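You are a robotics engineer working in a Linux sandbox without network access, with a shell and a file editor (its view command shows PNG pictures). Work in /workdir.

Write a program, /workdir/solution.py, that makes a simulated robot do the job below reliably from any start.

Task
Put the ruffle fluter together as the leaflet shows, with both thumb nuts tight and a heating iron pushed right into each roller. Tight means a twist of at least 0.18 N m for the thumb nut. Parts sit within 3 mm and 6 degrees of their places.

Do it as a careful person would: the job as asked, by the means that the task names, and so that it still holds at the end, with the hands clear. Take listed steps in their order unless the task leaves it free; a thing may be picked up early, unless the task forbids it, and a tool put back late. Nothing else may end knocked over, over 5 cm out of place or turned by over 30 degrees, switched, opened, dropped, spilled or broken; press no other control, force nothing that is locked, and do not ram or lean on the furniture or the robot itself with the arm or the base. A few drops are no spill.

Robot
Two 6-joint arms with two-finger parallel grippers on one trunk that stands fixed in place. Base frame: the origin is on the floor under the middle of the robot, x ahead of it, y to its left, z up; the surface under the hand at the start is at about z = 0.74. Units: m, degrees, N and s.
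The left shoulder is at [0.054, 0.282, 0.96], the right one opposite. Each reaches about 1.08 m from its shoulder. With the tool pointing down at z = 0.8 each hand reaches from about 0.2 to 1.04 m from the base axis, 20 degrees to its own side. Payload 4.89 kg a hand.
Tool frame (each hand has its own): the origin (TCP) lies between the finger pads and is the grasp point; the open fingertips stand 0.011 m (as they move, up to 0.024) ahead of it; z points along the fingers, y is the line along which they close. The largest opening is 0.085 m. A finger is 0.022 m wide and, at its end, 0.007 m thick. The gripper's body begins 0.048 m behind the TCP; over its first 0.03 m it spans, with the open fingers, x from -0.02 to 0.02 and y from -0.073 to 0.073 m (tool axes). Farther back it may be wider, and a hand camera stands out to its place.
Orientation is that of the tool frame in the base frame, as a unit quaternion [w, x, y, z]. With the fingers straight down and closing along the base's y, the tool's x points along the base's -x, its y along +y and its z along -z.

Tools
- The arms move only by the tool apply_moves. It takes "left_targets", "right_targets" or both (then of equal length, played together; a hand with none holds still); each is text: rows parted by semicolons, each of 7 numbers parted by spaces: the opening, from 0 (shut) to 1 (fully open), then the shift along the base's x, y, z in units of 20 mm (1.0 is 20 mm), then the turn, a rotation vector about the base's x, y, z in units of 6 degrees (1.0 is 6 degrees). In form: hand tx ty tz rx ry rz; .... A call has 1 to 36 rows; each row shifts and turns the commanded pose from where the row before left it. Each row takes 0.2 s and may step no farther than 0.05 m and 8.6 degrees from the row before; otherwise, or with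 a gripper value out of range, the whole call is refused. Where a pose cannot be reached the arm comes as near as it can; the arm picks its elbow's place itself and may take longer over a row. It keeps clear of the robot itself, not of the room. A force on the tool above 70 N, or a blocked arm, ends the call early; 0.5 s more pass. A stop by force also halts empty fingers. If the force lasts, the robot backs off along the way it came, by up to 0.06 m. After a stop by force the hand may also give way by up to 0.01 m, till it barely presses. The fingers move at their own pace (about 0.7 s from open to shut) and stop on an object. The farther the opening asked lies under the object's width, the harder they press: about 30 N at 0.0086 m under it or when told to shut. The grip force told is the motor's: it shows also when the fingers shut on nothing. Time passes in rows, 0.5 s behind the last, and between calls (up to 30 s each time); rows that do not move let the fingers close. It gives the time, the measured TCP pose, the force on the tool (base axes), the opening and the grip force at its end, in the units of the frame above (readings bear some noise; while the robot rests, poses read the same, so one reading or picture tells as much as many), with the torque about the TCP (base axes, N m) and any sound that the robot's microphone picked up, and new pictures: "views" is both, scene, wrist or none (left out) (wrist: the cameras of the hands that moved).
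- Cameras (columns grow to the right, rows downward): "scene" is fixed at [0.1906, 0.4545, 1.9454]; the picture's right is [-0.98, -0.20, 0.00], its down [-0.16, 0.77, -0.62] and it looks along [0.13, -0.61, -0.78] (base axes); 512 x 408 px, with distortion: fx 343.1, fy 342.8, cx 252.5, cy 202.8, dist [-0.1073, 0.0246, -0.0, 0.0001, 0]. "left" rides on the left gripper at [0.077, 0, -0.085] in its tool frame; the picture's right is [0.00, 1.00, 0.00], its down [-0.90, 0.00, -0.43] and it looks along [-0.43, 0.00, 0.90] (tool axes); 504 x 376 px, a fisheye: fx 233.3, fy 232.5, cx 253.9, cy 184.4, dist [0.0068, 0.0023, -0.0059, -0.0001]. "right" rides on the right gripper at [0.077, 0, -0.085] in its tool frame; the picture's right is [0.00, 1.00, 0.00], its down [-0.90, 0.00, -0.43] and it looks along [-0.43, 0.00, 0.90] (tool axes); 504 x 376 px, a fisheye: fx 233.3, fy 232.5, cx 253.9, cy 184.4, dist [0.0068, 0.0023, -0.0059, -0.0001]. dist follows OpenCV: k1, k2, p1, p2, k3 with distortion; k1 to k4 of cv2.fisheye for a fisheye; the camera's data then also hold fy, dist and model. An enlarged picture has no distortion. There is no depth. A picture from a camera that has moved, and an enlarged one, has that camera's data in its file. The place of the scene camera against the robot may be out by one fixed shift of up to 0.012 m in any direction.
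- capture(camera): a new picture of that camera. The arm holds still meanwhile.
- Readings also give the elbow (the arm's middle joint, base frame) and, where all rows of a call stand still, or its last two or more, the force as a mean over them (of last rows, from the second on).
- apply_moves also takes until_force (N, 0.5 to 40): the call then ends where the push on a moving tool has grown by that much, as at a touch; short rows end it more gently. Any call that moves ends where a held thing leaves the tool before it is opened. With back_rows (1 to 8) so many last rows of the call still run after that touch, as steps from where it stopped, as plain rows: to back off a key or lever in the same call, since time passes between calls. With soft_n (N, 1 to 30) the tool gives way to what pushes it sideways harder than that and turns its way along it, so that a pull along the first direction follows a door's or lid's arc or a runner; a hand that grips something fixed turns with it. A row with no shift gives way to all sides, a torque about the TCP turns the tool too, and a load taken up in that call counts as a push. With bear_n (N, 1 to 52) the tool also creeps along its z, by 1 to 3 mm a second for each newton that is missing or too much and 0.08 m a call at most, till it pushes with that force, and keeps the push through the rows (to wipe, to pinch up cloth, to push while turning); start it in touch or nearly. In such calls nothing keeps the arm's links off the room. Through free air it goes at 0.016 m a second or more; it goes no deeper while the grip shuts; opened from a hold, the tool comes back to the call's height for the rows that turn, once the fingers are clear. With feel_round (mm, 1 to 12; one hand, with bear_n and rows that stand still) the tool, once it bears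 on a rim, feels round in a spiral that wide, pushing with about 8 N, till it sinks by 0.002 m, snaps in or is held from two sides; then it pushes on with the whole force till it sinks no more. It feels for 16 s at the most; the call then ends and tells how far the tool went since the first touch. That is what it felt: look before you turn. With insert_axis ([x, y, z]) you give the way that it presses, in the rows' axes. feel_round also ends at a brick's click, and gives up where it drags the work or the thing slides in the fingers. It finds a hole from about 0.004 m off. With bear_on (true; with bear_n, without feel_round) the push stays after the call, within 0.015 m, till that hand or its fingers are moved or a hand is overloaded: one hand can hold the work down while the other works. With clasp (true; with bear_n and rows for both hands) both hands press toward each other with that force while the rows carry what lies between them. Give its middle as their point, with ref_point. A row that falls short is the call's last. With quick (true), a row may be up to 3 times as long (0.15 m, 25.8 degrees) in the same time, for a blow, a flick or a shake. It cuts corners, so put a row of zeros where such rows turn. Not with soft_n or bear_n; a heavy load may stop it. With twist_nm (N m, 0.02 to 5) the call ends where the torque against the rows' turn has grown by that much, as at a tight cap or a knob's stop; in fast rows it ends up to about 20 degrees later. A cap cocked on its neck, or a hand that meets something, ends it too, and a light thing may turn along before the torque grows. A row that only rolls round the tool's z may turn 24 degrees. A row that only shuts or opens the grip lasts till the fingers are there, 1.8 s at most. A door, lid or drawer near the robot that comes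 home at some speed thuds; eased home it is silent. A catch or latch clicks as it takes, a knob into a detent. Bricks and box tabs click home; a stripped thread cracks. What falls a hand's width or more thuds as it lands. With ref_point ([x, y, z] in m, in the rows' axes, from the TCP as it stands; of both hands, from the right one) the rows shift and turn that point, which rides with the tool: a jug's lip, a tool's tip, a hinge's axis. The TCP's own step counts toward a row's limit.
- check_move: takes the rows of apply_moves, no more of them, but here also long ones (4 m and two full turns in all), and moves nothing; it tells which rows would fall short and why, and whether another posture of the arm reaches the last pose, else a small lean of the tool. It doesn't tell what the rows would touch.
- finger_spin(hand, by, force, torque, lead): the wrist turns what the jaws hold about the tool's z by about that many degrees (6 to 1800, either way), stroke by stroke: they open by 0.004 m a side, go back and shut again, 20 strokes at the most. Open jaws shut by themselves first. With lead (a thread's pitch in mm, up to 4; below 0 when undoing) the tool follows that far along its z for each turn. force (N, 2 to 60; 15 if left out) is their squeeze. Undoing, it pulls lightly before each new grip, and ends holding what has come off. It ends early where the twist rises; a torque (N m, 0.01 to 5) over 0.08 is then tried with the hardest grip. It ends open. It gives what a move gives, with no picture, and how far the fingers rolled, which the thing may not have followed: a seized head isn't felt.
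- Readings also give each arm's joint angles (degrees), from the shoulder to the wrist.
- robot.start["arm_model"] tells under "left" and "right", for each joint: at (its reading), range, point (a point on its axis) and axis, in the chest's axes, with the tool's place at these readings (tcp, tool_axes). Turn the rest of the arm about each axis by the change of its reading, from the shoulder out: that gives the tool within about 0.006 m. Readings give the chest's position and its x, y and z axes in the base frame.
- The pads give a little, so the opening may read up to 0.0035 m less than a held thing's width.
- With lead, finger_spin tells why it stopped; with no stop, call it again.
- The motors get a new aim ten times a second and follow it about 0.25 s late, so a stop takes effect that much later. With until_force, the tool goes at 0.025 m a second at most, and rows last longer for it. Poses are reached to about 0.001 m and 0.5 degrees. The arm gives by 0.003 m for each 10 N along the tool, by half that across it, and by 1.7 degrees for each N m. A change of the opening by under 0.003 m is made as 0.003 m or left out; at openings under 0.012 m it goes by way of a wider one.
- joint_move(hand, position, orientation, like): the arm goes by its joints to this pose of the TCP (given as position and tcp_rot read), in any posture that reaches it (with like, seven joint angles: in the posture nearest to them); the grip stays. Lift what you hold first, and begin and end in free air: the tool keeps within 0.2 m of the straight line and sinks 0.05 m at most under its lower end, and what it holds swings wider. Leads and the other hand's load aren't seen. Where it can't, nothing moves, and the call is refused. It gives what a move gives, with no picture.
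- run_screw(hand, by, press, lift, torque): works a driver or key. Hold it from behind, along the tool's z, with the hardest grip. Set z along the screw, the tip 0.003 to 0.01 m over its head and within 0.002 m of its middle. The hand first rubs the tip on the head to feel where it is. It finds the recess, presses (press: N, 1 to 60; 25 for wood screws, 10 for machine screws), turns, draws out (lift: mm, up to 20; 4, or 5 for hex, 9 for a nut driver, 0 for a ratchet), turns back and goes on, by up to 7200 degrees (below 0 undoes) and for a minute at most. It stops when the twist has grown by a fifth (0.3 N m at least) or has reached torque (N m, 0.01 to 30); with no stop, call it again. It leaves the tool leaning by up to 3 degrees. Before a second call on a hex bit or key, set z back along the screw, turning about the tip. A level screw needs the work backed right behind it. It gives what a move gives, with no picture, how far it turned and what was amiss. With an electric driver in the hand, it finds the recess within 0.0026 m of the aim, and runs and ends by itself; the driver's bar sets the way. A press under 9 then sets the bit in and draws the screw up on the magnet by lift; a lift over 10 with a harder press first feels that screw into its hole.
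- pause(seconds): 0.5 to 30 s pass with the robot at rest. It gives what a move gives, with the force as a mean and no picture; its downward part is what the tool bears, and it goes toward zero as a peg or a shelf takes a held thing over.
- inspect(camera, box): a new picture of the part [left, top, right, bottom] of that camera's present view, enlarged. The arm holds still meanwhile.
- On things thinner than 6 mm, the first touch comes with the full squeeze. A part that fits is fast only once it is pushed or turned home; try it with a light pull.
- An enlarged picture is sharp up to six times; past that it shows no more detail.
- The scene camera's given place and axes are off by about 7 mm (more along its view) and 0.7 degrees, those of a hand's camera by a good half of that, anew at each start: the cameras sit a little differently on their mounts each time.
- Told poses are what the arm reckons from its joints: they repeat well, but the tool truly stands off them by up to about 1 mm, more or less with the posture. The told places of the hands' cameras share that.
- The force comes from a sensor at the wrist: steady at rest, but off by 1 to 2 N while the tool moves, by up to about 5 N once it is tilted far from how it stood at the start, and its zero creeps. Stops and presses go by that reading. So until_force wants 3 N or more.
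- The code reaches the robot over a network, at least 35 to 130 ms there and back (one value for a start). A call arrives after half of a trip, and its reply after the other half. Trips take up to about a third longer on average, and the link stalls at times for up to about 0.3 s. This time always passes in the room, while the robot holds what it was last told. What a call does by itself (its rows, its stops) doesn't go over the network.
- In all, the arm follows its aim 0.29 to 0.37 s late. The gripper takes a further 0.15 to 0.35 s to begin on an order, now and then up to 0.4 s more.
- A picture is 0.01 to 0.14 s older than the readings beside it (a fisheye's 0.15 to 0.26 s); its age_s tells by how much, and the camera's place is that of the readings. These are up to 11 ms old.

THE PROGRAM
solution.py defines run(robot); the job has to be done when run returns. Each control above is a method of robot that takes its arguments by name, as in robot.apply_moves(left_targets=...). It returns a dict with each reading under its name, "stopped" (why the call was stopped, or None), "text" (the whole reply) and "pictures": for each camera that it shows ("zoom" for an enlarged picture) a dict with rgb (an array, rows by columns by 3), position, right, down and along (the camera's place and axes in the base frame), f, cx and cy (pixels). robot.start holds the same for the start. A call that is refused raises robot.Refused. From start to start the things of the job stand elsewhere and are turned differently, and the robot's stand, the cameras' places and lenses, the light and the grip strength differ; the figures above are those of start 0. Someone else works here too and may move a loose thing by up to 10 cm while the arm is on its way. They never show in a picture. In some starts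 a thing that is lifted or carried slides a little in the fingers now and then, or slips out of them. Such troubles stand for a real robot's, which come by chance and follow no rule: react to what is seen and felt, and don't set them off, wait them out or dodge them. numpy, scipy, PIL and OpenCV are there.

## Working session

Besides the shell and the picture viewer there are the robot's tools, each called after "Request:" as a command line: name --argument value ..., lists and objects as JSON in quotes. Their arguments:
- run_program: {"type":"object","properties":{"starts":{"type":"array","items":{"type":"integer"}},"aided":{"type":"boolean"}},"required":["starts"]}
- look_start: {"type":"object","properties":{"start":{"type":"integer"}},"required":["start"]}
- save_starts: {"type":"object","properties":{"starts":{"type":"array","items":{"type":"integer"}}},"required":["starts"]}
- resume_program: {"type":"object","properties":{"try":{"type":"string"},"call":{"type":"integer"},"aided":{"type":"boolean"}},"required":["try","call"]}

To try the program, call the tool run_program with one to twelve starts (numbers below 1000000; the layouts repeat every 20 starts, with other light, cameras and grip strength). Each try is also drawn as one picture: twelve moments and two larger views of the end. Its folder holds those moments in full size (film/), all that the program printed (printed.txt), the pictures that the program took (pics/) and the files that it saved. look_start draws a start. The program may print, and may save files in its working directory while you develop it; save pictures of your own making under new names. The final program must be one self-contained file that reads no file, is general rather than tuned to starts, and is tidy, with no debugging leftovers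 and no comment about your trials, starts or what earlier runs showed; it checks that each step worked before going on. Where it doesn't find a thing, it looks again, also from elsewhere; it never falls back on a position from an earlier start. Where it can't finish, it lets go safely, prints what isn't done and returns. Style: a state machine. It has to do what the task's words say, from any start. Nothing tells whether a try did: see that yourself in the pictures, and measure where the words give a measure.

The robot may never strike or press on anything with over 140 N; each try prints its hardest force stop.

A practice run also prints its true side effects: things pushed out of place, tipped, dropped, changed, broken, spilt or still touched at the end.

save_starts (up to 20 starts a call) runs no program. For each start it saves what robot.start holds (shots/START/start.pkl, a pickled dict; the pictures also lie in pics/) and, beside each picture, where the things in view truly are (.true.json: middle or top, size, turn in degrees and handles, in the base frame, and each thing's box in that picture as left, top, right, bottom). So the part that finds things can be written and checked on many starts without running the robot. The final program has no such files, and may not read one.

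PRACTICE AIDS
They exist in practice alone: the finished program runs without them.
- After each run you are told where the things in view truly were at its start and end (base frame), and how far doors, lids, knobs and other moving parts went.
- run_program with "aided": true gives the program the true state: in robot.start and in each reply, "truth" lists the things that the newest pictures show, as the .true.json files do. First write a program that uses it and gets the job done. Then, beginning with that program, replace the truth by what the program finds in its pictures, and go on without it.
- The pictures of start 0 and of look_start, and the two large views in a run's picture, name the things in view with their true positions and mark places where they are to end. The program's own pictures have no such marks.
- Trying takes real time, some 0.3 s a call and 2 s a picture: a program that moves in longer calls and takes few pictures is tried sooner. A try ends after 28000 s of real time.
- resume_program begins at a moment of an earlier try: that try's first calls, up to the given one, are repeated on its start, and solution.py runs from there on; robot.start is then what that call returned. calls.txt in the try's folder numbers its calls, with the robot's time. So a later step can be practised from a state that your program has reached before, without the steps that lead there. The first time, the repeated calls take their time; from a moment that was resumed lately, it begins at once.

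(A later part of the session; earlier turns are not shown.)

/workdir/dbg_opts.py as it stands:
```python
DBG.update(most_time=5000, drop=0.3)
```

```bash
cd /workdir; cat src/d_view.py src/e_arm.py
```

```text
# ---------------------------------------------------------------- pictures

# Colours as (log red / green, log green / blue), counted from the colour of the table.
TINTS = {
    "table": ((0, 0), (0.04, 0.09), (-0.02, -0.07)),
    "copper": ((0.22, 0.15), (0.4, 0.3), (0.55, 0.48)),
    "red": ((0.45, -0.12), (0.65, -0.14)),
    "brass": ((-0.1, 0.2), (-0.04, 0.35), (0.02, 0.55), (0.12, 0.8)),
    "green": ((-0.3, -0.2), (-0.42, -0.22)),
    "grey": ((-0.21, -0.31), (-0.12, -0.22)),
    "brown": ((0.01, -0.19), (0.11, -0.1)),
}


@functools.lru_cache(maxsize=None)
def tint_chart():
    """The number of the nearest tint for each colour, in steps of 0.01 from -1.28 on."""
    colours = np.stack(np.meshgrid(*[np.arange(-128, 128) / 100] * 2, indexing="ij"), -1)
    return np.argmin([np.linalg.norm(colours[:, :, None] - samples, axis=3).min(2)
                      for samples in TINTS.values()], axis=0).astype(np.uint8)


def disc(radius):
    return cv2.getStructuringElement(cv2.MORPH_ELLIPSE, (2 * int(round(radius)) + 1,) * 2)


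@dataclass
class Sight:
    """What has been learnt of a camera: how it sits on its mount, how far its arm stands off the
    places that it tells, and how it shows the table."""
    mount: np.ndarray = field(default_factory=lambda: np.eye(4))
    offset: np.ndarray = field(default_factory=lambda: np.zeros(3))
    table_colour: np.ndarray = None

    def learn_colour(self, views):
        colours = np.vstack([v.colours[::6, ::6].reshape(-1, 2) for v in views])
        warm = colours[:, 1] > np.percentile(colours[:, 1], (3, 80)).mean()
        self.table_colour = np.median(colours[warm], axis=0)


class View:
    """An enlarged picture and its camera."""

    def __init__(self, picture, sight):
        axes = squared_up(np.array([picture[k] for k in ("right", "down", "along")], float).T)
        self.told, self.sight = make_pose(axes, picture["position"]), sight
        self.f, self.centre = picture["f"], np.array([picture["cx"], picture["cy"]])
        self.rgb = np.asarray(picture["rgb"], np.float32)
        self.size = np.array(self.rgb.shape[1::-1])
        self.tone = cv2.GaussianBlur(np.log(self.rgb + 25), (0, 0), 0.7)
        self.gripper, self.hiders = None, []
        self._responses = {}

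    @property
    def pose(self):
        return moved(self.told, self.sight.offset) @ self.sight.mount

    @property
    def eye(self):
        return self.pose[:3, 3]

    def pixels(self, in_camera):
        return self.centre + self.f * in_camera[..., :2] / np.maximum(in_camera[..., 2:], 1e-3)

    def project(self, points):
        return self.pixels(carry(inverse(self.pose), points))

    def on_level(self, pixels, z):
        """Where the rays through these pixels meet the level z."""
        flat = (np.asarray(pixels, float) - self.centre) / self.f
        rays = np.concatenate([flat, np.ones_like(flat[..., :1])], -1) @ self.pose[:3, :3].T
        return self.eye + rays * (z - self.eye[2]) / np.minimum(rays[..., 2:], -1e-3)

    def scale(self, point):
        """Pixels for each metre at that point."""
        return self.f / max(carry(inverse(self.pose), point)[2], 0.01)

    def inside(self, pixels, margin=3):
        return ((pixels >= margin) & (pixels < self.size - 1 - margin)).all(-1)

    def sample(self, image, pixels):
        grid = np.asarray(pixels, np.float32).reshape(len(pixels), -1, 2)
        values = cv2.remap(image, grid, None, cv2.INTER_LINEAR, borderMode=cv2.BORDER_REPLICATE)
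        return values.reshape(*np.shape(pixels)[:-1], -1)

    def edges(self, shape, pose, margin=3):
        """The shape's edge points that this picture shows: (points, pixels, normals, lines)."""
        points, tangents, lines = shape.outline(carry(inverse(pose), self.eye))
        world = carry(pose, points)
        pixels = self.project(world)
        along = unit(self.project(carry(pose, points + 0.1 * MM * tangents)) - pixels)
        keep = self.inside(pixels, margin)
        keep[keep] = ~hidden(world[keep], self.eye, self.hiders)
        return points[keep], pixels[keep], (along[:, ::-1] * (1, -1))[keep], lines[keep]

    def contours(self):
        """How clearly an edge runs through each pixel (0 to 1), and the direction across it."""
        gx, gy = (cv2.Sobel(self.tone, cv2.CV_32F, *d, scale=1 / 8) for d in ((1, 0), (0, 1)))
        xx, yy, xy = (cv2.GaussianBlur((a * b).sum(2), (0, 0), 0.8) for a, b in ((gx, gx), (gy, gy), (gx, gy)))
        strength = np.sqrt(np.hypot(xx - yy, 2 * xy))
        return np.clip((strength - 1.5 * np.median(strength)) / 0.035, 0, 1), np.arctan2(2 * xy, xx - yy) / 2

    def responses(self, spread):
        """For each of eight directions, how clearly an edge of that direction runs near each pixel."""
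        if spread not in self._responses:
            clear, direction = self.contours
            maps = [255 * clear * np.cos(direction - k * np.pi / 8) ** 12 for k in range(8)]
            self._responses[spread] = np.array([cv2.dilate(m.astype(np.uint8), disc(spread)) for m in maps])
        return self._responses[spread]

    @property
    def colours(self):
        return -np.diff(np.log(cv2.GaussianBlur(self.rgb, (0, 0), 1) + 8), axis=2)

    def tints(self):
        cells = np.clip((self.colours - self.sight.table_colour) * 100 + 128.5, 0, 255).astype(int)
        return tint_chart()[cells[..., 0], cells[..., 1]]

    def showing(self, *tints):
        return np.array([name in tints for name in TINTS], np.uint8)[self.tints]

    def silhouette(self, bodies, grown=0):
        mask = np.zeros(self.size[::-1], np.uint8)
        for shape, pose in bodies:
            for corners in shape.corners:
                local = carry(inverse(self.pose) @ pose, corners)
                if local[:, 2].min() > 0.01:
                    cv2.fillConvexPoly(mask, cv2.convexHull(np.round(self.pixels(local)).astype(np.int32)), 1)
        return cv2.dilate(mask, disc(grown))

    def bare(self, level):
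        """Where the picture shows bare table."""
        mm = MM * self.scale(self.on_level(self.size / 2, level))
        return cv2.morphologyEx(self.showing("table"), cv2.MORPH_OPEN, disc(5 * mm))

    def patches(self, tints, level, longest, known):
        """The patches of those tints, other than the known bodies, laid on a level: (middle, heading,
        length, width). A patch that is too long is cut up along its edges."""
        mm = MM * self.scale(self.on_level(self.size / 2, level))
        mask = cv2.morphologyEx(self.showing(*tints) & ~self.silhouette(known, mm), cv2.MORPH_OPEN, disc(0.7 * mm))
        mask = cv2.morphologyEx(mask, cv2.MORPH_CLOSE, disc(3 * mm))
        for _ in range(2):
            too_long = np.zeros_like(mask)
            for contour in cv2.findContours(mask, cv2.RETR_EXTERNAL, cv2.CHAIN_APPROX_SIMPLE)[0]:
                outline = self.on_level(contour[:, 0], level)[:, :2].astype(np.float32)
                middle, sides, angle = cv2.minAreaRect(outline)
                if max(sides) > longest:
                    cv2.drawContours(too_long, [contour], 0, 1, -1)
                else:
                    yield np.array([*middle, level]), angle + 90 * (sides[1] > sides[0]), max(sides), min(sides)
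            mask = cv2.morphologyEx(too_long & mask & (self.contours[0] < 0.5), cv2.MORPH_OPEN, disc(0.7 * mm))

    def stands_out(self, kind, pose):
        """How much more of a part's silhouette shows its tints than of the band round it."""
        def share(mask):
            return coloured[mask].sum() / max(mask.sum(), 1)

        mm = MM * self.scale(carry(pose, kind.shape.middle))
        coloured, unhidden = self.showing(*kind.tints), self.silhouette(self.hiders) == 0
        inner = self.silhouette([(kind.shape, pose)])
        band = cv2.dilate(inner, disc(5 * mm)) > cv2.dilate(inner, disc(1.5 * mm))
        untinted = self.silhouette([(kind.untinted, pose)] if kind.untinted else [])
        return share(inner > untinted) - share(band & unhidden) - share(untinted > 0)


def direction_bins(normals):
    return np.round(np.arctan2(normals[:, 1], normals[:, 0]) / (np.pi / 8)).astype(int) % 8


@dataclass
class Matches:
    """Edge points of a shape and the lines in a picture on which they were found."""
    view: View
    points: np.ndarray
    normals: np.ndarray
    offsets: np.ndarray
    weights: np.ndarray

    def errors(self, pose, camera):
        pixels = self.view.pixels(carry(inverse(camera) @ pose, self.points))
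        return (pixels * self.normals).sum(1) - self.offsets


def match_edges(view, shape, pose, reach):
    """Looks across each edge, up to `reach` pixels either way, for the best step in colour."""
    points, pixels, normals, lines = view.edges(shape, pose)
    if not len(points):
        return Matches(view, points, normals, np.zeros(0), np.zeros(0))
    steps = np.arange(-np.ceil(reach) - 3, np.ceil(reach) + 3.1, 0.5)
    along = normals[:, ::-1] * (1, -1)
    grid = (pixels[:, None, None] + steps[:, None, None] * normals[:, None, None]
            + np.array([-2, -1, 0, 1, 2])[:, None] * along[:, None, None])
    profile = view.sample(view.tone, grid).mean(2)
    step = np.linalg.norm(profile[:, 5:-3] - profile[:, 3:-5], axis=2)
    yellow = profile[..., 0] - profile[..., 2]
    ridge = np.maximum(yellow[:, 4:-4] - (yellow[:, :-8] + yellow[:, 8:]) / 2, 0) / 2
    strength, steps = np.where(lines[:, None], ridge, step), steps[4:-4]
    before, here, after = strength[:, :-2], strength[:, 1:-1], strength[:, 2:]
    merit = np.sqrt(np.minimum(here, 0.12)) * np.exp(-0.5 * (steps[1:-1] / (0.7 * reach)) ** 2)
    merit = np.where((here >= before) & (here > after), merit, 0)
    rows, best = np.arange(len(points)), merit.argmax(1)
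    before, here, after = before[rows, best], here[rows, best], after[rows, best]
    found = steps[1:-1][best] + 0.25 * (before - after) / np.minimum(before - 2 * here + after, -1e-6)
    weights = np.clip((here - 0.008) / 0.03, 0, 1) * (merit[rows, best] > 0)
    found = np.where(weights > 0, found, 0)
    return Matches(view, points, normals, (pixels * normals).sum(1) + found, weights)


def robust_step(errors_of, values, weights, scale, pull):
    """One Gauss-Newton step on the weighted errors; `pull` holds each value near zero."""
    errors = errors_of(values)
    jacobian = np.array([(errors_of(values + d) - errors) / 1e-6 for d in np.eye(len(values)) * 1e-6]).T
    change = np.zeros(len(values))
    for _ in range(4):
        w = weights / (1 + ((errors + jacobian @ change) / scale) ** 2) ** 2
        normal = jacobian.T @ (jacobian * w[:, None]) + np.diag(pull ** 2)
        change = -np.linalg.solve(normal, jacobian.T @ (w * errors) + pull ** 2 * values)
    return values + change


@dataclass
class Fit:
    pose: np.ndarray
    share: float    # of the shape's visible edges, the share that the pictures bear out
    merit: float    # the edge points borne out, less those that are not


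def judge(views, shape, pose):
    good = count = 0
    for view in views:
        tolerance = max(1.2, 0.3 * MM * view.scale(carry(pose, shape.middle)))
        m = match_edges(view, shape, pose, tolerance + 0.8)
        columns, rows = np.round(view.project(carry(pose, m.points))).astype(int).T
        askew = view.contours[1][rows, columns] - np.arctan2(m.normals[:, 1], m.normals[:, 0])
        good += m.weights @ ((np.abs(m.errors(pose, view.pose)) < tolerance) & (np.abs(np.sin(askew)) < 0.42))
        count += len(m.weights)
    return Fit(pose, float(good / max(count, 25)), float(2 * good - count))


def best(fits):
    return max(fits, key=lambda fit: fit.merit)


def refine(views, shape, start, leeway, reach, axes=np.eye(3), centre=None):
    """Fits the pose to the pictures. `leeway` tells how far it may shift along the axes (mm) and turn
    about them (degrees), round the centre or its middle; edges are sought up to `reach` from the start's."""
    leeway = np.r_[np.multiply(leeway[:3], MM), np.radians(leeway[3:])]
    free = np.eye(6)[leeway > 0]
    middle = carry(start, shape.middle)
    pivot = make_pose(axes, middle if centre is None else centre)
    rest = inverse(pivot) @ start
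    values = np.zeros(len(free))

    def place(trial):
        return pivot @ twist(trial @ free) @ rest

    for share in (1, 1, 0.6, 0.35, 0.2, 0.1, 0.1):
        reaches = [max(2.0, share * reach * v.scale(middle)) for v in views]
        found = [match_edges(v, shape, place(values), r) for v, r in zip(views, reaches)]

        def errors_of(trial):
            return np.concatenate([m.errors(place(trial), m.view.pose) for m in found])

        scale = np.concatenate([np.full(len(m.weights), 0.45 * r) for m, r in zip(found, reaches)])
        weights = np.concatenate([m.weights for m in found])
        values = robust_step(errors_of, values, weights, scale, 2 / (free @ leeway))
    return place(values)


def sweep(view, shape, pose, radius, spread=1):
    """Slides the shape's outline over the picture. Gives its scores and the shifts in pixels."""
    _, pixels, normals, lines = view.edges(shape, pose, margin=-radius)
    stride = 2 * spread
    offsets = np.arange(-(radius // stride), radius // stride + 1) * stride
    shifts = np.stack(np.meshgrid(offsets, offsets), -1).reshape(-1, 2)
    every = max(1, len(pixels) // 160)
    pixels, bins = np.round(pixels[::every]).astype(int), direction_bins(normals[::every])
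    if len(pixels) < 12:
        return np.zeros(len(shifts)), shifts
    width, height = view.size
    columns = np.clip(pixels[:, :1] + offsets, 0, width - 1)
    rows = np.clip(pixels[:, 1:] + offsets, 0, height - 1) + bins[:, None] * height
    scores = view.responses(spread).ravel().take(rows[:, :, None] * width + columns[:, None, :])
    return scores.mean(0).ravel() / 255, shifts


def fits_from(views, shape, starts, leeway, slide=0.0, rough=1.5 * MM, tries=3, **pivot):
    """The fits that grow from the most promising starts. Each may first be slid level by up to
    `slide`; one of them should then be right to about `rough`."""
    ranked = []
    for start in starts:
        score = 0
        for k, view in enumerate(views):
            middle = carry(start, shape.middle)
            scale = view.scale(middle)
            spread = int(np.clip(round(rough * scale / 1.5), 1, 8))
            scores, shifts = sweep(view, shape, start, int(slide * scale) * (k == 0), spread)
            score += scores.max()
            if k == 0 and slide:
                start = moved(start, view.on_level(view.project(middle) + shifts[scores.argmax()], middle[2]) - middle)
        ranked.append((score, start))
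    ranked.sort(key=lambda item: -item[0])
    return [judge(views, shape, refine(views, shape, start, leeway, 1.5 * rough, **pivot)) for _, start in ranked[:tries]]


def best_fit(*arguments, **options):
    return best(fits_from(*arguments, **options))


def calibrate(views, frame):
    """Learns from pictures of the frame how their camera sits. Gives the frame's pose."""
    shape, sight = FRAME.shape, views[0].sight
    fits = [best_fit([v], shape, [frame], (3, 3, 4, 1, 1, 1), slide=12 * MM, rough=2.5 * MM) for v in views]
    found = [match_edges(v, shape, fit.pose, 2) for v, fit in zip(views, fits) if fit.share > 0.45]
    if len(found) < 3:
        raise Trouble("the frame does not show clearly enough to measure it")

    def frame_at(values):
        return frame @ twist((*values[6:9], 0, 0, values[9]))

    def errors_of(values):
        return np.concatenate([m.errors(frame_at(values), m.view.told @ twist(values[:6])) for m in found])

    values, weights = np.zeros(10), np.concatenate([m.weights for m in found])
    leeway = np.repeat((0.5 * MM, 0.001, 5 * MM, 0.02), (3, 3, 3, 1))
    for scale in (60, 20, 6, 3, 3):
        values = robust_step(errors_of, values, weights, scale, 2 / leeway)
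    sight.mount = twist(values[:6])
    return frame_at(values)


# ---------------------------------------------------------------- arms

DOWN = np.diag([-1.0, 1.0, -1.0])


def tool_axes(yaw, lean):
    """Fingers down, turned by yaw (degrees) and then leant by the rotation vector `lean`."""
    return Rotation.from_rotvec(lean).as_matrix() @ turn(Z, yaw)[:3, :3] @ DOWN


class Arm:
    """One arm with its gripper and camera."""

    LONGEST, SHORTEST, OFFSET, WRIST, HAND = 0.812, 0.2, 0.134, 0.1, 0.242

    def __init__(self, robot, side):
        self.robot, self.side = robot, side
        self.sign = 1 if side == "left" else -1
        self.base = np.add(robot.start["chest position"], robot.start["arm_model"][side]["point"][0])
        self.home = make_pose(DOWN, (0.42, self.sign * 0.58, 1.1))
        self.lens = robot.start["pictures"][side]
        self.sight = Sight()
        self.told_camera = CAMERA
        self.asked = FULL_OPENING
        self.still = False
        self.read(robot.start)

    def read(self, reply):
        w, x, y, z = reply[self.side + "_tcp_rot"]
        self.told = make_pose(Rotation.from_quat([x, y, z, w]).as_matrix(), reply[self.side + "_position"])
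        self.opening = reply[self.side + "_grip_width"]
        return reply

    @property
    def pose(self):
        return moved(self.told, self.sight.offset)

    def linkage(self, pose):
        """The middles of the two inner wrist joints, and the roll and bend (degrees), at a tool pose."""
        outer = pose[:3, 3] - self.HAND * pose[:3, 2]
        pan = np.radians(self.bearing(outer))
        across = np.array([-np.sin(pan), np.cos(pan), 0])
        forward = unit(np.cross(pose[:3, 2], across))
        middle = outer - self.WRIST * forward
        roll = np.degrees(np.arctan2(pose[:3, 1] @ forward, -pose[:3, 0] @ forward))
        return middle, middle + self.sign * self.OFFSET * across, roll, angle_between(pose[:3, 2], across) - 90

    def slack(self, pose):
        """How far (m) the pose lies inside the arm's range; negative if outside."""
        _, inner, roll, bend = self.linkage(pose)
        span = np.linalg.norm(inner - self.base)
        return min(self.LONGEST - span, span - self.SHORTEST, (170 - abs(roll)) * 2 * MM, (65 - abs(bend)) * 2 * MM)

    def bodies(self, pose, opening):
        """The gripper and the wrist at a tool pose."""
        return [(gripper_shape(round(min(opening, FULL_OPENING) / MM)), pose),
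                *((joint_shape(), shift(*joint)) for joint in self.linkage(pose)[:2])]

    def bearing(self, place):
        """The direction (degrees) in which the arm stretches to that place."""
        out = (np.asarray(place) - self.base)[:2]
        return heading(out) + self.sign * np.degrees(np.arcsin(min(1, self.OFFSET / np.linalg.norm(out))))

    def yaw_and_lean(self, pose):
        lean = unit(np.cross(-Z, pose[:3, 2])) * np.radians(angle_between(-Z, pose[:3, 2]))
        yaw = heading(-Rotation.from_rotvec(-lean).apply(pose[:3, 0]))
        roll = self.linkage(pose)[2]
        near = self.bearing(pose[:3, 3] - self.HAND * pose[:3, 2]) - roll
        return near + (yaw - near + 180) % 360 - 180, lean

    def way(self, start, end, step):
        """Poses from start to end on a straight line, turning so that the wrist stays in its range."""
        (yaw0, lean0), (yaw1, lean1) = self.yaw_and_lean(start), self.yaw_and_lean(end)
        degrees = abs(yaw1 - yaw0) + np.degrees(np.linalg.norm(lean1 - lean0))
        n = int(max(gap(start, end)[0] / step, degrees / 8)) + 1
        return [make_pose(tool_axes(yaw0 + s * (yaw1 - yaw0), lean0 + s * (lean1 - lean0)),
                          start[:3, 3] + s * (end[:3, 3] - start[:3, 3])) for s in np.arange(1, n + 1) / n]

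    def play(self, poses, **options):
        """Runs through the poses. Gives the reason if the robot stopped on the way."""
        rows, last = [], self.pose
        for pose in poses:
            spin = Rotation.from_matrix(pose[:3, :3] @ last[:3, :3].T).as_rotvec(degrees=True)
            row = (self.asked / FULL_OPENING, *(pose[:3, 3] - last[:3, 3]) / 0.02, *spin / 6)
            rows.append(" ".join(f"{v:.5f}" for v in row))
            last = pose
        self.still = False
        for first in range(0, len(rows), 36):
            targets = {self.side + "_targets": ";".join(rows[first:first + 36])}
            stopped = self.read(self.robot.apply_moves(**targets, **options))["stopped"]
            if stopped:
                return stopped
        return None

    def move(self, *waypoints, step=0.04, **options):
        poses, last = [], self.pose
        for waypoint in waypoints:
            poses += self.way(last, waypoint, step)
            last = waypoint
        return self.play(poses, **options)

    def go(self, *waypoints, step=0.04):
        """A move through free air."""
        stopped = self.move(*waypoints, step=step)
        if not stopped and gap(self.pose, waypoints[-1])[0] > 5 * MM:
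            stopped = self.move(waypoints[-1], step=step)
        if stopped:
            raise Trouble(f"the {self.side} hand was stopped: {stopped}")
        if gap(self.pose, waypoints[-1])[0] > 8 * MM:
            raise Trouble(f"the {self.side} hand fell short of its aim")

    def feel(self, pose, force):
        """A slow move that ends at a touch. Gives the reason if it ended early."""
        return self.move(pose, step=5 * MM, until_force=force)

    def wriggle(self, way):
        """Presses along that way and feels round until the held part sinks in."""
        self.play([self.pose] * 2, bear_n=10, feel_round=2, insert_axis=[float(v) for v in way])

    def spin(self, torque, pitch):
        """Screws on what lies between the fingers, for a minute at most. Gives whether the torque was reached."""
        reply = self.read(self.robot.finger_spin(hand=self.side, by=1800, torque=torque, lead=pitch))
        self.asked, self.still = self.opening, False
        return "rose to the torque" in (reply["stopped"] or "")

    def trim(self, pose, within=0.4 * MM):
        """Goes to a pose close by and takes out the small error that the joints' friction leaves."""
        for _ in range(4):
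            distance, angle = gap(self.pose, pose)
            if distance < within and angle < 0.3:
                return
            self.go(pose, step=0.01)

    def set_opening(self, opening):
        self.asked = float(np.clip(opening, 0, FULL_OPENING))
        self.play([self.pose] * 3)

    def rest(self):
        if not self.still:
            self.read(self.robot.pause(seconds=0.6))
            self.still = True

    def camera(self, pose):
        return pose @ self.told_camera @ self.sight.mount

    def look(self, points, margin):
        """An enlarged picture of the points and of what lies within that margin of them."""
        self.rest()
        local = carry(inverse(self.camera(self.pose)), np.reshape(points, (-1, 3)))
        rays = np.arccos(unit(local)[:, 2:]) * unit(local[:, :2])
        spread = np.arctan(margin / np.linalg.norm(local, axis=1, keepdims=True))
        low, high = self.lens["f"] * (rays - spread).min(0), self.lens["f"] * (rays + spread).max(0)
        centre, half = (self.lens["cx"], self.lens["cy"]) + (low + high) / 2, max(42, (high - low).max() / 2)
        size = np.array(self.lens["rgb"].shape[1::-1])
        centre = np.clip(centre, 40, size - 40)
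        box = np.r_[np.maximum(centre - half, 0), np.minimum(centre + half, size)]
        reply = self.robot.inspect(camera=self.side, box=[int(round(v)) for v in box])
        view = View(reply["pictures"]["zoom"], self.sight)
        self.told_camera = make_pose(CAMERA[:3, :3], carry(inverse(self.told), view.told[:3, 3]))
        view.gripper = gripper_shape(round(self.opening / MM), False), self.pose
        return view

    def viewpoint(self, point, distance, slant, azimuth=0):
        """The tool pose from which the camera sees the point from that distance, clear of the fingers,
        on a ray that leaves the vertical by `slant`, towards `azimuth` off the arm's own bearing."""
        facing = turn(Z, self.bearing(point) + azimuth)
        axes = (facing @ turn(Y, 9.5 - slant))[:3, :3] @ DOWN
        return make_pose(axes, point - distance * carry(facing @ turn(Y, -slant), -Z) - axes @ CAMERA[:3, 3])
```

```bash
cd /workdir; cat src/a_geom.py src/b_shape.py src/c_parts.py; cat dbg.py
```

```text
import enum
import functools
import itertools
from dataclasses import dataclass, field, replace

import cv2
import numpy as np
from scipy.ndimage import distance_transform_edt
from scipy.spatial import ConvexHull
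from scipy.spatial.transform import Rotation

MM = 1e-3
X, Y, Z = np.eye(3)


class Trouble(Exception):
    """A step did not go as meant; the job takes stock and tries again."""


# ---------------------------------------------------------------- poses (4 x 4 matrices, metres)

def unit(v):
    v = np.asarray(v, float)
    return v / np.maximum(np.linalg.norm(v, axis=-1, keepdims=True), 1e-12)


def make_pose(axes=np.eye(3), place=(0, 0, 0)):
    pose = np.eye(4)
    pose[:3, :3], pose[:3, 3] = axes, place
    return pose


def shift(x=0.0, y=0.0, z=0.0):
    return make_pose(place=(x, y, z))


def turn(axis, degrees):
    return make_pose(Rotation.from_rotvec(np.radians(degrees) * unit(axis)).as_matrix())


def twist(v):
    """The pose for a shift v[:3] and a rotation vector v[3:]."""
    return make_pose(cv2.Rodrigues(np.array(v[3:6], float))[0], v[:3])


def untwist(pose):
    return np.r_[pose[:3, 3], Rotation.from_matrix(pose[:3, :3]).as_rotvec()]


def inverse(pose):
    return make_pose(pose[:3, :3].T, -pose[:3, :3].T @ pose[:3, 3])


def carry(pose, points):
    return np.asarray(points) @ pose[:3, :3].T + pose[:3, 3]


def moved(pose, by):
    return shift(*by) @ pose


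def swung(pose, centre, axis, degrees):
    return shift(*centre) @ turn(axis, degrees) @ moved(pose, -centre)


def at_height(pose, z):
    return moved(pose, (0, 0, z - pose[2, 3]))


def squared_up(axes):
    u, _, vt = np.linalg.svd(axes)
    return u @ vt


def gap(a, b):
    """Distance (m) and angle (degrees) between two poses."""
    v = untwist(inverse(a) @ b)
    return np.linalg.norm(v[:3]), np.degrees(np.linalg.norm(v[3:]))


def angle_between(a, b):
    return np.degrees(np.arccos(np.clip(unit(a) @ unit(b), -1, 1)))


def heading(v):
    return np.degrees(np.arctan2(v[1], v[0]))


def between(a, b, share):
    """The pose that lies that share of the straight way from a to b."""
    spin = Rotation.from_matrix(b[:3, :3] @ a[:3, :3].T).as_rotvec()
    return make_pose(Rotation.from_rotvec(spin * share).as_matrix() @ a[:3, :3],
                     a[:3, 3] + share * (b[:3, 3] - a[:3, 3]))


# ---------------------------------------------------------------- shapes

class Shape:
    """A rigid thing: convex solids, which hide and obstruct, and the edges that pictures show.

    It is built from figures in millimetres and answers in metres."""

    def __init__(self, spacing):
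        self.spacing = spacing
        self.solids, self.corners, self.ribs, self.rods = [], [], [], []
        self.points, self.tangents, self.lines = [], [], []

    def solid(self, corners):
        corners = np.array(corners, float) * MM
        planes = np.unique(np.round(ConvexHull(corners).equations, 7), axis=0)
        self.solids.append(planes)
        self.corners.append(corners)
        touching = np.abs(corners @ planes[:, :3].T + planes[:, 3]) < 1e-6
        for i, j in itertools.combinations(range(len(corners)), 2):
            if (touching[i] & touching[j]).sum() > 1:
                count = 2 + int(np.linalg.norm(corners[i] - corners[j]) / (5 * MM))
                self.ribs += list(np.linspace(corners[i], corners[j], count))

    def block(self, xs, ys, zs):
        self.solid(list(itertools.product(xs, ys, zs)))

    def edge(self, a, b, line=False):
        """A straight edge, or a thin painted line."""
        a, b = np.array(a, float), np.array(b, float)
        n = max(1, int(np.linalg.norm(b - a) / self.spacing + 0.37))
        self.points += list((a + np.outer((np.arange(n) + 0.5) / n, b - a)) * MM)
        self.tangents += [unit(b - a)] * n
        self.lines += [line] * n

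    def path(self, points, closed=False, line=False):
        points = list(points) + [points[0]] * closed
            self.edge(a, b, line)

    def arc(self, centre, u, v, radius, degrees=360):
        n = max(degrees // 30, int(radius * np.radians(degrees) / self.spacing + 0.37))
        for a in np.radians((np.arange(n) + 0.5) / n * degrees):
            self.points.append((centre + radius * (np.cos(a) * u + np.sin(a) * v)) * MM)
            self.tangents.append(np.cos(a) * v - np.sin(a) * u)
            self.lines.append(False)

    def box(self, xs, ys, zs):
        self.block(xs, ys, zs)
        ring = [(xs[0], ys[0]), (xs[1], ys[0]), (xs[1], ys[1]), (xs[0], ys[1])]
        for z in zs:
            self.path([(*p, z) for p in ring], closed=True)
        for p in ring:
            self.edge((*p, zs[0]), (*p, zs[1]))

    def rod(self, a, b, radius, end_radius=None, rims=(True, True)):
        """A cylinder or cone from a to b."""
        a, b = np.array(a, float), np.array(b, float)
        radii = radius, end_radius or radius
        u = unit(np.cross(b - a, Y))
        v = np.cross(unit(b - a), u)
        ring = [np.cos(t) * u + np.sin(t) * v for t in np.arange(12) * np.pi / 6]
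        self.solid([c + r * d for c, r in zip((a, b), radii) for d in ring])
        share = np.arange(0.5, max(1, int(np.linalg.norm(b - a) / self.spacing + 0.37)))
        share /= len(share)
        self.rods += [np.r_[(a + s * (b - a)) * MM, unit(b - a), np.interp(s, (0, 1), radii) * MM]
                      for s in share]
        for centre, r, shown in zip((a, b), radii, rims):
            if shown:
                self.arc(centre, u, v, r)

    def finish(self):
        faces = np.arange(max(map(len, self.solids)))
        self.solids = np.array([planes[faces % len(planes)] for planes in self.solids])
        self.bounds = np.array([(c.min(0), c.max(0)) for c in self.corners])
        self.ribs = np.unique(np.round(self.ribs, 6), axis=0)
        self.points, self.tangents = np.array(self.points), np.array(self.tangents)
        self.lines, self.rods = np.array(self.lines), np.reshape(self.rods, (-1, 7))
        self.hull = np.vstack(self.corners)
        self.middle = (self.hull.min(0) + self.hull.max(0)) / 2
        self.size = np.ptp(self.hull, axis=0)
        self.radius = np.linalg.norm(self.hull - self.middle, axis=1).max()
        return self

    def hides(self, points, eye, skin=0.25 * MM):
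        """Which points lie behind a solid for an eye at that place."""
        normals, offsets = self.solids[..., :3], self.solids[..., 3] + skin
        outside = np.tensordot(points, normals, (1, 2)) + offsets
        rate = (normals @ eye + offsets) - outside
        rate[np.abs(rate) < 1e-12] = 1e-12
        crossing = -outside / rate
        enter = np.where(rate < 0, crossing, 0).max(2)
        leave = np.where(rate > 0, crossing, 1).min(2)
        return (enter < leave).any(1)

    def distance(self, points, most):
        """A lower bound of the points' least distance from the solids, negative inside."""
        points = points[(np.abs(points - self.middle) < self.size / 2 + most).all(1)]
        near = ((points[:, None] > self.bounds[:, 0] - most) & (points[:, None] < self.bounds[:, 1] + most)).all(2)
        which, solid = np.nonzero(near)
        heights = np.einsum("nfk,nk->nf", self.solids[solid, :, :3], points[which]) + self.solids[solid, :, 3]
        return heights.max(1).min(initial=most)

    def outline(self, eye):
        """The edge points, their directions and their kind, as an eye at that place sees them."""
        centres, axes, radii = self.rods[:, :3], self.rods[:, 3:6], self.rods[:, 6:]
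        side = unit(np.cross(axes, eye - centres)) * radii
        points = np.vstack([self.points, centres + side, centres - side])
        tangents = np.vstack([self.tangents, axes, axes])
        lines = np.r_[self.lines, np.zeros(2 * len(axes), bool)]
        across = np.linalg.norm(np.cross(tangents, unit(points - eye)), axis=1) > 0.2
        seen = across & ~self.hides(points, eye)
        return points[seen], tangents[seen], lines[seen]


def separation(shape, pose, other, other_pose, most):
    """The distance between two shapes, if it is under `most`."""
    into = inverse(other_pose) @ pose
    if np.linalg.norm(carry(into, shape.middle) - other.middle) > shape.radius + other.radius + most:
        return most
    return min(other.distance(carry(into, shape.ribs), most),
               shape.distance(carry(inverse(into), other.ribs), most))


def hidden(points, eye, bodies):
    """Which points lie behind one of the bodies, each a shape and its pose."""
    covered = np.zeros(len(points), bool)
    for shape, pose in bodies:
        back = inverse(pose)
        local, local_eye = carry(back, points), carry(back, eye)
        off = np.linalg.norm(np.cross(unit(local - local_eye), shape.middle - local_eye), axis=1)
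        near = ~covered & (off < shape.radius)
        if near.any():
            covered[near] = shape.hides(local[near], local_eye)
    return covered


# ---------------------------------------------------------------- the fluter and the gripper
# The fluter's axes: x along the rollers towards the crank, y to the rear, z up from the table.

FORK, STUD, STUD_TOP = 58, 19, 131


def frame_shape(spacing):
    shape = Shape(spacing)

    def ring(x0, x1, y0, y1, z):
        return [(x0, y0, z), (x1, y0, z), (x1, y1, z), (x0, y1, z)]

    shape.block((-85, 85), (-70, 46), (0, 11.5))
    shape.path(ring(-84.7, 84.7, -69.6, 45.6, 11.5), closed=True)
    shape.path(ring(-80, 80, -65, 41, 12), closed=True, line=True)
    for side in (-1, 1):
        x = side * FORK
        for y in (-57, 33):
            shape.arc(np.array([side * 73, y, 13.1]), X, Y, 3.7)
        shape.block((x - 6, x + 6), (-25, 25), (12, 33.8))
        shape.path(ring(x - 6, x + 6, -25, 25, 12), closed=True)
        shape.path(ring(x - 6, x + 6, -12, 12, 33.8), closed=True)
        for rear in (-1, 1):
            foot = ring(x - 5.95, x + 5.95, rear * 12, rear * 25, 33.8)
            neck = ring(x - 5.95, x + 5.95, rear * 12, rear * 25, 104.8)
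            head = ring(x - 4.05, x + 4.05, rear * 14, rear * 25, 108.8)
            shape.solid(foot + neck + head)
            shape.path(neck[3:] + neck[:3])
            shape.path(head, closed=True)
            for k in range(4):
                shape.path([foot[k] if k < 2 else (*foot[k][:2], 12), neck[k], head[k]])
        for px, py, foot, tip in ((x, STUD, 108.8, STUD_TOP - 0.2), (x, -STUD, 108.8, 117.8),
                                  (side * 20, -45, 12, 29.9)):
            shape.rod((px, py, foot), (px, py, tip - 1.2), 3, rims=(False, True))
            shape.arc(np.array([px, py, tip]), X, Y, 1.8)
    return shape.finish()


def slider_shape(height, groove_below, groove_above):
    """A block with two flanges at either end, which runs between the posts of a fork."""
    shape = Shape(1.8)
    half, slot, core, end, groove = 9.4, 6.45, 11.55, 15.95, 7.3
    shape.block((-half, half), (-core, core), (groove * groove_below, height - groove * groove_above))
    for rear in (-1, 1):
        shape.block((-half, half), (rear * groove, rear * core), (0, height))
        for side in (-1, 1):
            shape.block((side * slot, side * half), (rear * core, rear * end), (0, height))
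        corners = [(x, rear * y) for x, y in ((-half, end), (-slot, end), (-slot, core),
                                              (slot, core), (slot, end), (half, end))]
        for corner in corners:
            shape.edge((*corner, 0), (*corner, height))
        for z, grooved in ((0, groove_below), (height, groove_above)):
            inner = rear * groove * grooved
            shape.path([(*p, z) for p in [(-half, inner), *corners, (half, inner)]], closed=grooved)
    for z, grooved, inward in ((0, groove_below, Z), (height, groove_above, -Z)):
        for side in (-1, 1) if grooved else ():
            shape.arc(np.array([side * half, 0, z]), Y, inward, groove, 180)
    return shape.finish()


def roller_shape(barrel=True, crank=False):
    shape = Shape(2.5)
    if barrel:
        shape.rod((-47, 0, 0), (47, 0, 0), 14.5)
        for side in (-1, 1):
            shape.rod((side * 47, 0, 0), (side * 72, 0, 0), 7, rims=(False, True))
            shape.arc(side * 72 * X, Y, Z, 4.5)
    if crank:
        shape.spacing = 1.5
        half = [(6.5, 8.2), (8.4, 6.3), (5.7, -30.1), (3.8, -32)]
        faces = [[(x, y, z) for y, z in half] + [(x, -y, z) for y, z in half[::-1]] for x in (72, 76.7)]
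        shape.solid(faces[0] + faces[1])
        for face in faces:
            shape.path(face, closed=True)
        shape.rod((76.7, 0, -27.1), (97.5, 0, -27.1), 4.1, 6.5, rims=(False, False))
        shape.rod((97.5, 0, -27.1), (107.8, 0, -27.1), 6.5, rims=(False, True))
        shape.arc(np.array([110.3, 0, -27.1]), Y, Z, 3)
    return shape.finish()


def iron_shape(with_rod=True, tip_spacing=2):
    """Its origin is at the shoulder of the handle."""
    shape = Shape(2)
    shape.rod((-23.2, 0, 0), (0, 0, 0), 6.9)
    shape.arc(-25.2 * X, Y, Z, 4.9)
    if with_rod:
        shape.rod((0, 0, 0), (100, 0, 0), 4, rims=(False, False))
        shape.spacing = tip_spacing
        shape.arc(100 * X, Y, Z, 4)
        shape.arc(101 * X, Y, Z, 2.5)
    return shape.finish()


def yoke_shape():
    shape = Shape(2.5)
    shape.box((-69.9, 69.9), (-26.9, 26.9), (0, 6.8))
    shape.box((-24.6, 24.6), (-7, 7), (6.8, 26.3))
    for side, rear in itertools.product((-1, 1), repeat=2):
        shape.arc(np.array([side * FORK, rear * STUD, 6.9]), X, Y, 3.7)
    return shape.finish()


def nut_shape():
    shape = Shape(1.5)
    shape.rod((0, 0, 0), (0, 0, 4.8), 7.8)
    shape.rod((0, 0, 5.5), (0, 0, 15.3), 12.7, rims=(True, False))
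    shape.arc(16 * Z, X, Y, 12)
    for z in (0, 16):
        shape.arc(z * Z, X, Y, 3.2)
    return shape.finish()


def feed_shape():
    shape = Shape(2.5)
    shape.box((-35.9, 35.9), (-14.9, 14.9), (0, 47.9))
    for side in (-1, 1):
        shape.box((side * 32.1, side * 35.9), (-14.9, 14.9), (47.9, 53.7))
        for z in (0, 47.9):
            shape.arc(np.array([side * 20, 0, z]), X, Y, 3.6)
    return shape.finish()


def rack_shape():
    shape = Shape(4)
    shape.box((-50, 50), (-85, 115), (0, 7.7))
    for side in (-1, 1):
        rail = side * 25.2, side * 34.9
        shape.box(rail, (-85, 115), (7.7, 29.8))
        for middle, spread, top in ((-60, 17.7, 41), (0, 17.7, 41), (52.3, 7, 35.3), (97.5, 7, 35.3)):
            for y in (middle - spread, middle + spread):
                shape.box(rail, (y - 1.9, y + 1.9), (29.8, top))
    return shape.finish()


FULL_OPENING = 85 * MM
CAMERA = make_pose(np.array([[0, -0.9026, -0.4305], [1, 0, 0], [0, -0.4305, 0.9026]]), (0.077, 0, -0.085))


def tip_reach(opening):
    """How far the fingertips stand ahead of the TCP."""
    return np.interp(opening / MM, (0, 18, 30, 38, 51, 62, 72, 85),
                     (24.0, 24.1, 23.4, 22.6, 20.6, 18.4, 15.6, 10.8)) * MM


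@functools.lru_cache(maxsize=None)
def gripper_shape(opening_mm, with_camera=True):
    shape = Shape(5)
    half, tip = opening_mm / 2, tip_reach(opening_mm * MM) / MM
    driver = np.interp(opening_mm, (0, 42, 85), (57, 63, 64)), np.interp(opening_mm, (0, 42, 85), (-64, -76, -88))

    def link(width, *joints):
        shape.solid([(x, side * y + dy, z + dz) for y, z in joints for x in (-width, width)
                     for dy, dz in ((-6.5, 0), (0, 6.5), (6.5, 0), (0, -6.5))])

    for side in (-1, 1):
        shape.solid([(sx * x, side * y, z) for sx in (-1, 1) for y in (half, half + 7)
                     for x, z in ((8, tip), (11, tip - 3), (11, tip - 38))])
        shape.block((-8, 8), (side * (half + 7), side * (half + 14)), (tip - 45, tip - 6))
        link(19.5, (12.7, -77), (half + 9, tip - 44))
        link(14, (half + 9, tip - 44), (half + 27, tip - 51))
        link(14, (half + 27, tip - 51), driver)
    shape.solid([(x, s * y, z) for x in (-19.5, 19.5) for s in (-1, 1) for y, z in ((21, -48), (44, -82), (60, -100))])
    shape.rod((0, 0, -96), (0, 0, -290), 41)
    shape.block((-56, -29), (-18, 18), (-118, -79))
    if with_camera:
        shape.block((64, 101), (-15, 15), (-119, -87))
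    return shape.finish()


@functools.lru_cache(maxsize=None)
def joint_shape():
    """Room for a joint of the wrist."""
    shape = Shape(5)
    shape.solid([np.roll((0, a * 34, b * 55), k) for a in (-1, 1) for b in (-1, 1) for k in range(3)])
    return shape.finish()


# ---- development harness (not part of the final program)
import pickle, time, os
DBG = dict(stop_after=None, resume=None)
exec(open('/workdir/dbg_opts.py').read())
class Spy:
    def __init__(s, robot): s.robot, s.calls, s.clock = robot, 0, 0
    def __getattr__(s, k):
        f = getattr(s.robot, k)
        if not callable(f) or k == 'Refused': return f
        def call(**a):
            r = f(**a); s.calls += 1
            if 'clock' in r: s.clock = r['clock']
            if 'left_force' in r: s.last = r
            if 'truth' in r and r['truth'] and 'truths' in s.__dict__: s.truths.update({(t['name'], *t['centre']): t for t in r['truth']})
            if r.get('stopped') or k == 'finger_spin':
                side = a.get('hand') or ('left' if 'left_targets' in a else 'right')
                log('   stop', s.calls, side, r[side + '_position'], r.get('stopped'), (r['fingers rolled'], r['strokes']) if k == 'finger_spin' else '')
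            return r
        return call
LOG = []
def log(*a):
    with open('log.txt', 'a') as f: f.write(' '.join(str(x) for x in a) + '\n')
def r1(v, k=1): return np.round(np.asarray(v, float), k).tolist()
def show(p): v = untwist(p); return r1(np.r_[v[:3] / MM, np.degrees(v[3:])])
SHAPES = {id(k.shape): k.name for k in (FRAME, RACK, HALF, DOUBLE, BUFFER, CRANK, PLAIN, YOKE, NUT, FEED, IRON, CRANK_ARM)}
SHAPES[id(IRON.end_on)] = IRON.name
def name_of(shape):
    return SHAPES.get(id(shape)) or next(('gripper', o) for o in range(88) if gripper_shape(o, False) is shape)
_look = Arm.look
VIEWS = []
def look(self, point, radius):
    v = _look(self, point, radius); v.n = len(VIEWS); v.call = self.robot.calls; v.fits = []; v.state = STATE[0]; v.side = self.side; v.tool = self.pose
    VIEWS.append(v); return v
Arm.look = look
_fits_from = fits_from
def fits_from(views, shape, starts, *a, **k):
    fits = _fits_from(views, shape, starts, *a, **k); fit = best(fits)
    for v in views:
        if hasattr(v, 'fits'): v.fits.append((name_of(shape), fit.pose, fit.share, starts[0], [(name_of(s), p) for s, p in v.hiders]))
    if STATE[0] not in ('survey', 'seek'): log('   fit', views[0].n, name_of(shape), 'share', round(fit.share, 2), 'merit', round(fit.merit), 'vs start', r1(k.get('axes', np.eye(3)).T @ (carry(fit.pose, shape.middle) - carry(starts[0], shape.middle)) / MM), r1(k.get('axes', np.eye(3)).T @ np.degrees(untwist(fit.pose @ inverse(starts[0]))[3:])))
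    return fits
SAVED = [0]
def flush(final=False):
    os.makedirs('views', exist_ok=True)
    for v in VIEWS[SAVED[0]:]:
        pickle.dump(dict(jpg=cv2.imencode('.png', v.rgb.astype(np.uint8))[1] if DBG.get('png') else cv2.imencode('.jpg', v.rgb.astype(np.uint8), [1, 97, cv2.IMWRITE_JPEG_SAMPLING_FACTOR, cv2.IMWRITE_JPEG_SAMPLING_FACTOR_444])[1], told=v.told, f=v.f, centre=v.centre, mount=v.sight.mount, offset=v.sight.offset, colour=v.sight.table_colour,
                         fits=v.fits, state=v.state, side=v.side, tool=v.tool, gripper=name_of(v.gripper[0]), call=v.call), open(f'views/{v.n:03d}.pkl', 'wb'))
    for k in range(SAVED[0], len(VIEWS)): VIEWS[k] = None
    SAVED[0] = len(VIEWS)
STATE = ['']; LOST = ['']
def snapshot(job):
    sc = job.scene
    th = lambda t: t and (t.kind.name, t.pose, t.quality)
    return dict(frame=th(sc.frame), rack=th(sc.rack), loose=[th(t) for t in sc.loose], fitted={s.name: th(t) for s, t in sc.fitted.items()},
                ground=sc.ground and sc.ground.__dict__, workplace=sc.workplace, sights=[(a.sight.mount, a.sight.table_colour, a.told_camera, a.asked) for a in job.hands.arms], offsets=[a.sight.offset for a in job.hands.arms], driven=job.driven, rounds=job.surveyor.rounds)
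def restore(job, d):
    K = {k.name: k for k in (FRAME, RACK, HALF, DOUBLE, BUFFER, CRANK, PLAIN, YOKE, NUT, FEED, IRON)}
    th = lambda t: t and Thing(K[t[0]], t[1], t[2]); sc = job.scene
    sc.frame, sc.rack, sc.loose = th(d['frame']), th(d['rack']), [th(t) for t in d['loose']]
    sc.fitted = {s: th(d['fitted'][s.name]) for s in sc.steps if s.name in d['fitted']}
    sc.ground = Ground.__new__(Ground); sc.ground.__dict__.update(d['ground']); sc.workplace = d['workplace']
    for a, (m, c, t, asked) in zip(job.hands.arms, d['sights']): a.sight.mount, a.sight.table_colour, a.told_camera, a.asked = m, c, t, asked
    job.surveyor.rounds = d['rounds']; job.driven = d.get('driven')
    for a, o in zip(job.hands.arms, d.get('offsets', ())): a.sight.offset = o
def wrap(name):
    f = getattr(Job, name)
    def g(self):
        STATE[0] = name; t0 = time.process_time(); spy = self.robot
        if name == 'survey' and DBG['resume']:
            restore(self, pickle.load(open(DBG['resume'], 'rb'))); DBG['resume'] = None
            if not DBG.get('resume_survey'): return State.CHOOSE
        if name == 'seek': LOST[0] = self.lost.kind.name; spy.truths = {}
        if name == 'choose':
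            os.makedirs('snap', exist_ok=True); pickle.dump(snapshot(self), open(f'snap/{spy.calls}.pkl', 'wb'))
            if spy.clock > DBG.get('most_time', 1500) or DBG['stop_after'] is not None and len(self.scene.fitted) >= DBG['stop_after']: return State.FINISH
        log(name.upper(), 'call', spy.calls, 'view', len(VIEWS), 't', getattr(spy, 'clock', 0), self.scene.undone[0].name if name == 'choose' and self.scene.undone else '')
        try:
            return f(self)
        except Exception as e:
            log('   !!!', type(e).__name__, e); raise
        finally:
            p, sc = self.plan, self.scene
            if name == 'seek':
                for t in getattr(spy, 'truths', {}).values():
                    if LOST[0].split()[0] in t['name']: log('   true', t['name'], t['centre'], t.get('yaw'), t.get('tilt'))
                for t in sc.loose[-1:]: log('   last loose', t.kind.name, r1(t.middle, 4), 'up', r1(t.pose[2, :3], 2), 'q', round(t.quality, 2))
            if name == 'survey' and sc.frame:
                for a in self.hands.arms: log('   mount', a.side, show(a.sight.mount), r1(a.sight.offset / MM))
                for t in [sc.frame, sc.rack, *sc.loose]: t and log('   ', t.kind.name, r1(t.middle, 4), 'yaw', round(heading(t.pose[:3, 0]), 1), 'up', r1(t.pose[2, :3], 2), 'q', round(t.quality, 2))
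            if name == 'choose' and p:
                log('   plan', p.arm.side, p.thing.kind.name, r1(p.thing.middle, 3), '->', p.goal.name, 'tilts', round(angle_between(-Z, (p.thing.pose @ p.grip.tool)[:3, 2])), round(angle_between(-Z, (p.goal.place @ p.grip.tool)[:3, 2])),
                    'grip', r1(p.grip.tool[:3, 3] / MM), r1(p.grip.tool[:3, 0], 2), 'open', r1(p.opening / MM), 'standoff', r1(p.stand_off / MM), 'cost', r1(p.cost), 'goalcost', r1(p.goal.cost), 'cpu', r1(time.process_time() - t0))
            if name in ('pick', 'carry', 'line_up') and self.grasp is not None:
                log('   opening', r1(p.arm.opening / MM), 'grasp vs nominal (tool axes)', r1((carry(self.grasp, p.thing.kind.shape.middle) - carry(inverse(p.grip.tool), p.thing.kind.shape.middle)) / MM), show(self.grasp @ p.grip.tool)[3:])
            flush()
    setattr(Job, name, g)
_carry = Job.carry
RNG = [None]
def carry_or_drop(self):
    RNG[0] = RNG[0] or np.random.default_rng(int(abs(self.robot.start['left_position'][0]) * 1e5 + abs(self.robot.start['right_position'][1]) * 1e7) + DBG.get('seed', 0))
    rng, arm, kind = RNG[0], self.arm, self.plan.thing.kind
    p = DBG.get('drop', 0); p = p.get(kind.name, p.get('', 0)) if isinstance(p, dict) else p
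    if rng.random() > p or self.moves > DBG.get('drop_moves', 1): return _carry(self)
    poses, last = [], arm.pose
    for w in self.hands.route(arm, self.tool_for(self.plan.goal.lead_in + 4 * MM), self.load):
        poses += arm.way(last, w, 0.04); last = w
    k = int(rng.integers(0, len(poses))); rows, last = [], arm.pose
    poses = (poses + [poses[-1]] * 3)[:k + 3][-36:] if k + 3 <= 36 else poses[:36]
    for i, pose in enumerate(poses):
        spin = Rotation.from_matrix(pose[:3, :3] @ last[:3, :3].T).as_rotvec(degrees=True)
        o = arm.asked if i < len(poses) - 3 else min(FULL_OPENING, self.plan.grip.width + 8 * MM)
        rows.append(' '.join(f'{v:.5f}' for v in (o / FULL_OPENING, *(pose[:3, 3] - last[:3, 3]) / 0.02, *spin / 6))); last = pose
    arm.read(self.robot.apply_moves(**{arm.side + '_targets': ';'.join(rows)})); arm.still = False; arm.rest()
    log('   DROP', kind.name, 'at', r1(self.held_pose[:3, 3] / MM, 0)); arm.set_opening(arm.asked)
    raise Trouble('dropped on purpose')
Job.carry = carry_or_drop
for _s in State:
    if _s is not State.END: wrap(_s.name.lower())
_examine = Surveyor.examine
def examine(self, guess):
    t = _examine(self, guess)
    log('   examine', len(VIEWS), guess.kind.name, r1(guess.middle, 3), round(guess.quality, 2), '->', t.kind.name, r1(t.middle, 3), r1(t.pose[2, :3], 2), round(t.quality, 2)); return t
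Surveyor.examine = examine
_centre = Arm.trim
def trim(self, pose, within=0.4 * MM):
    _centre(self, pose, within)
    if STATE[0] == 'centre': log('   trim miss', r1((self.pose - pose)[:3, 3] / MM, 2), 'y', r1(self.pose[1, 3] / MM))
Arm.trim = trim
_short = Job.short_of_goal
def short(self):
    p = self.plan; now = inverse(self.fluter) @ p.arm.pose @ self.grasp
    log('   at', r1((now - p.goal.place)[:3, 3] / MM), show(now @ inverse(p.goal.place))[3:], 'force', r1(self.robot.last[p.arm.side + '_force'])); return _short(self)
Job.short_of_goal = short
def run(robot):
    t0 = time.time(); spy = Spy(robot)
    if DBG['resume']:
        first = pickle.load(open(DBG.get('start') or os.path.dirname(DBG['resume']) + '/../start.pkl', 'rb'))
        spy.start = {**first, **robot.start, 'pictures': first['pictures']}
    pickle.dump(spy.start, open('start.pkl', 'wb'))
    job = Job(spy); job.run()
    print('calls', spy.calls, 'views', len(VIEWS), 'clock', spy.clock, 'real', round(time.time() - t0))
```

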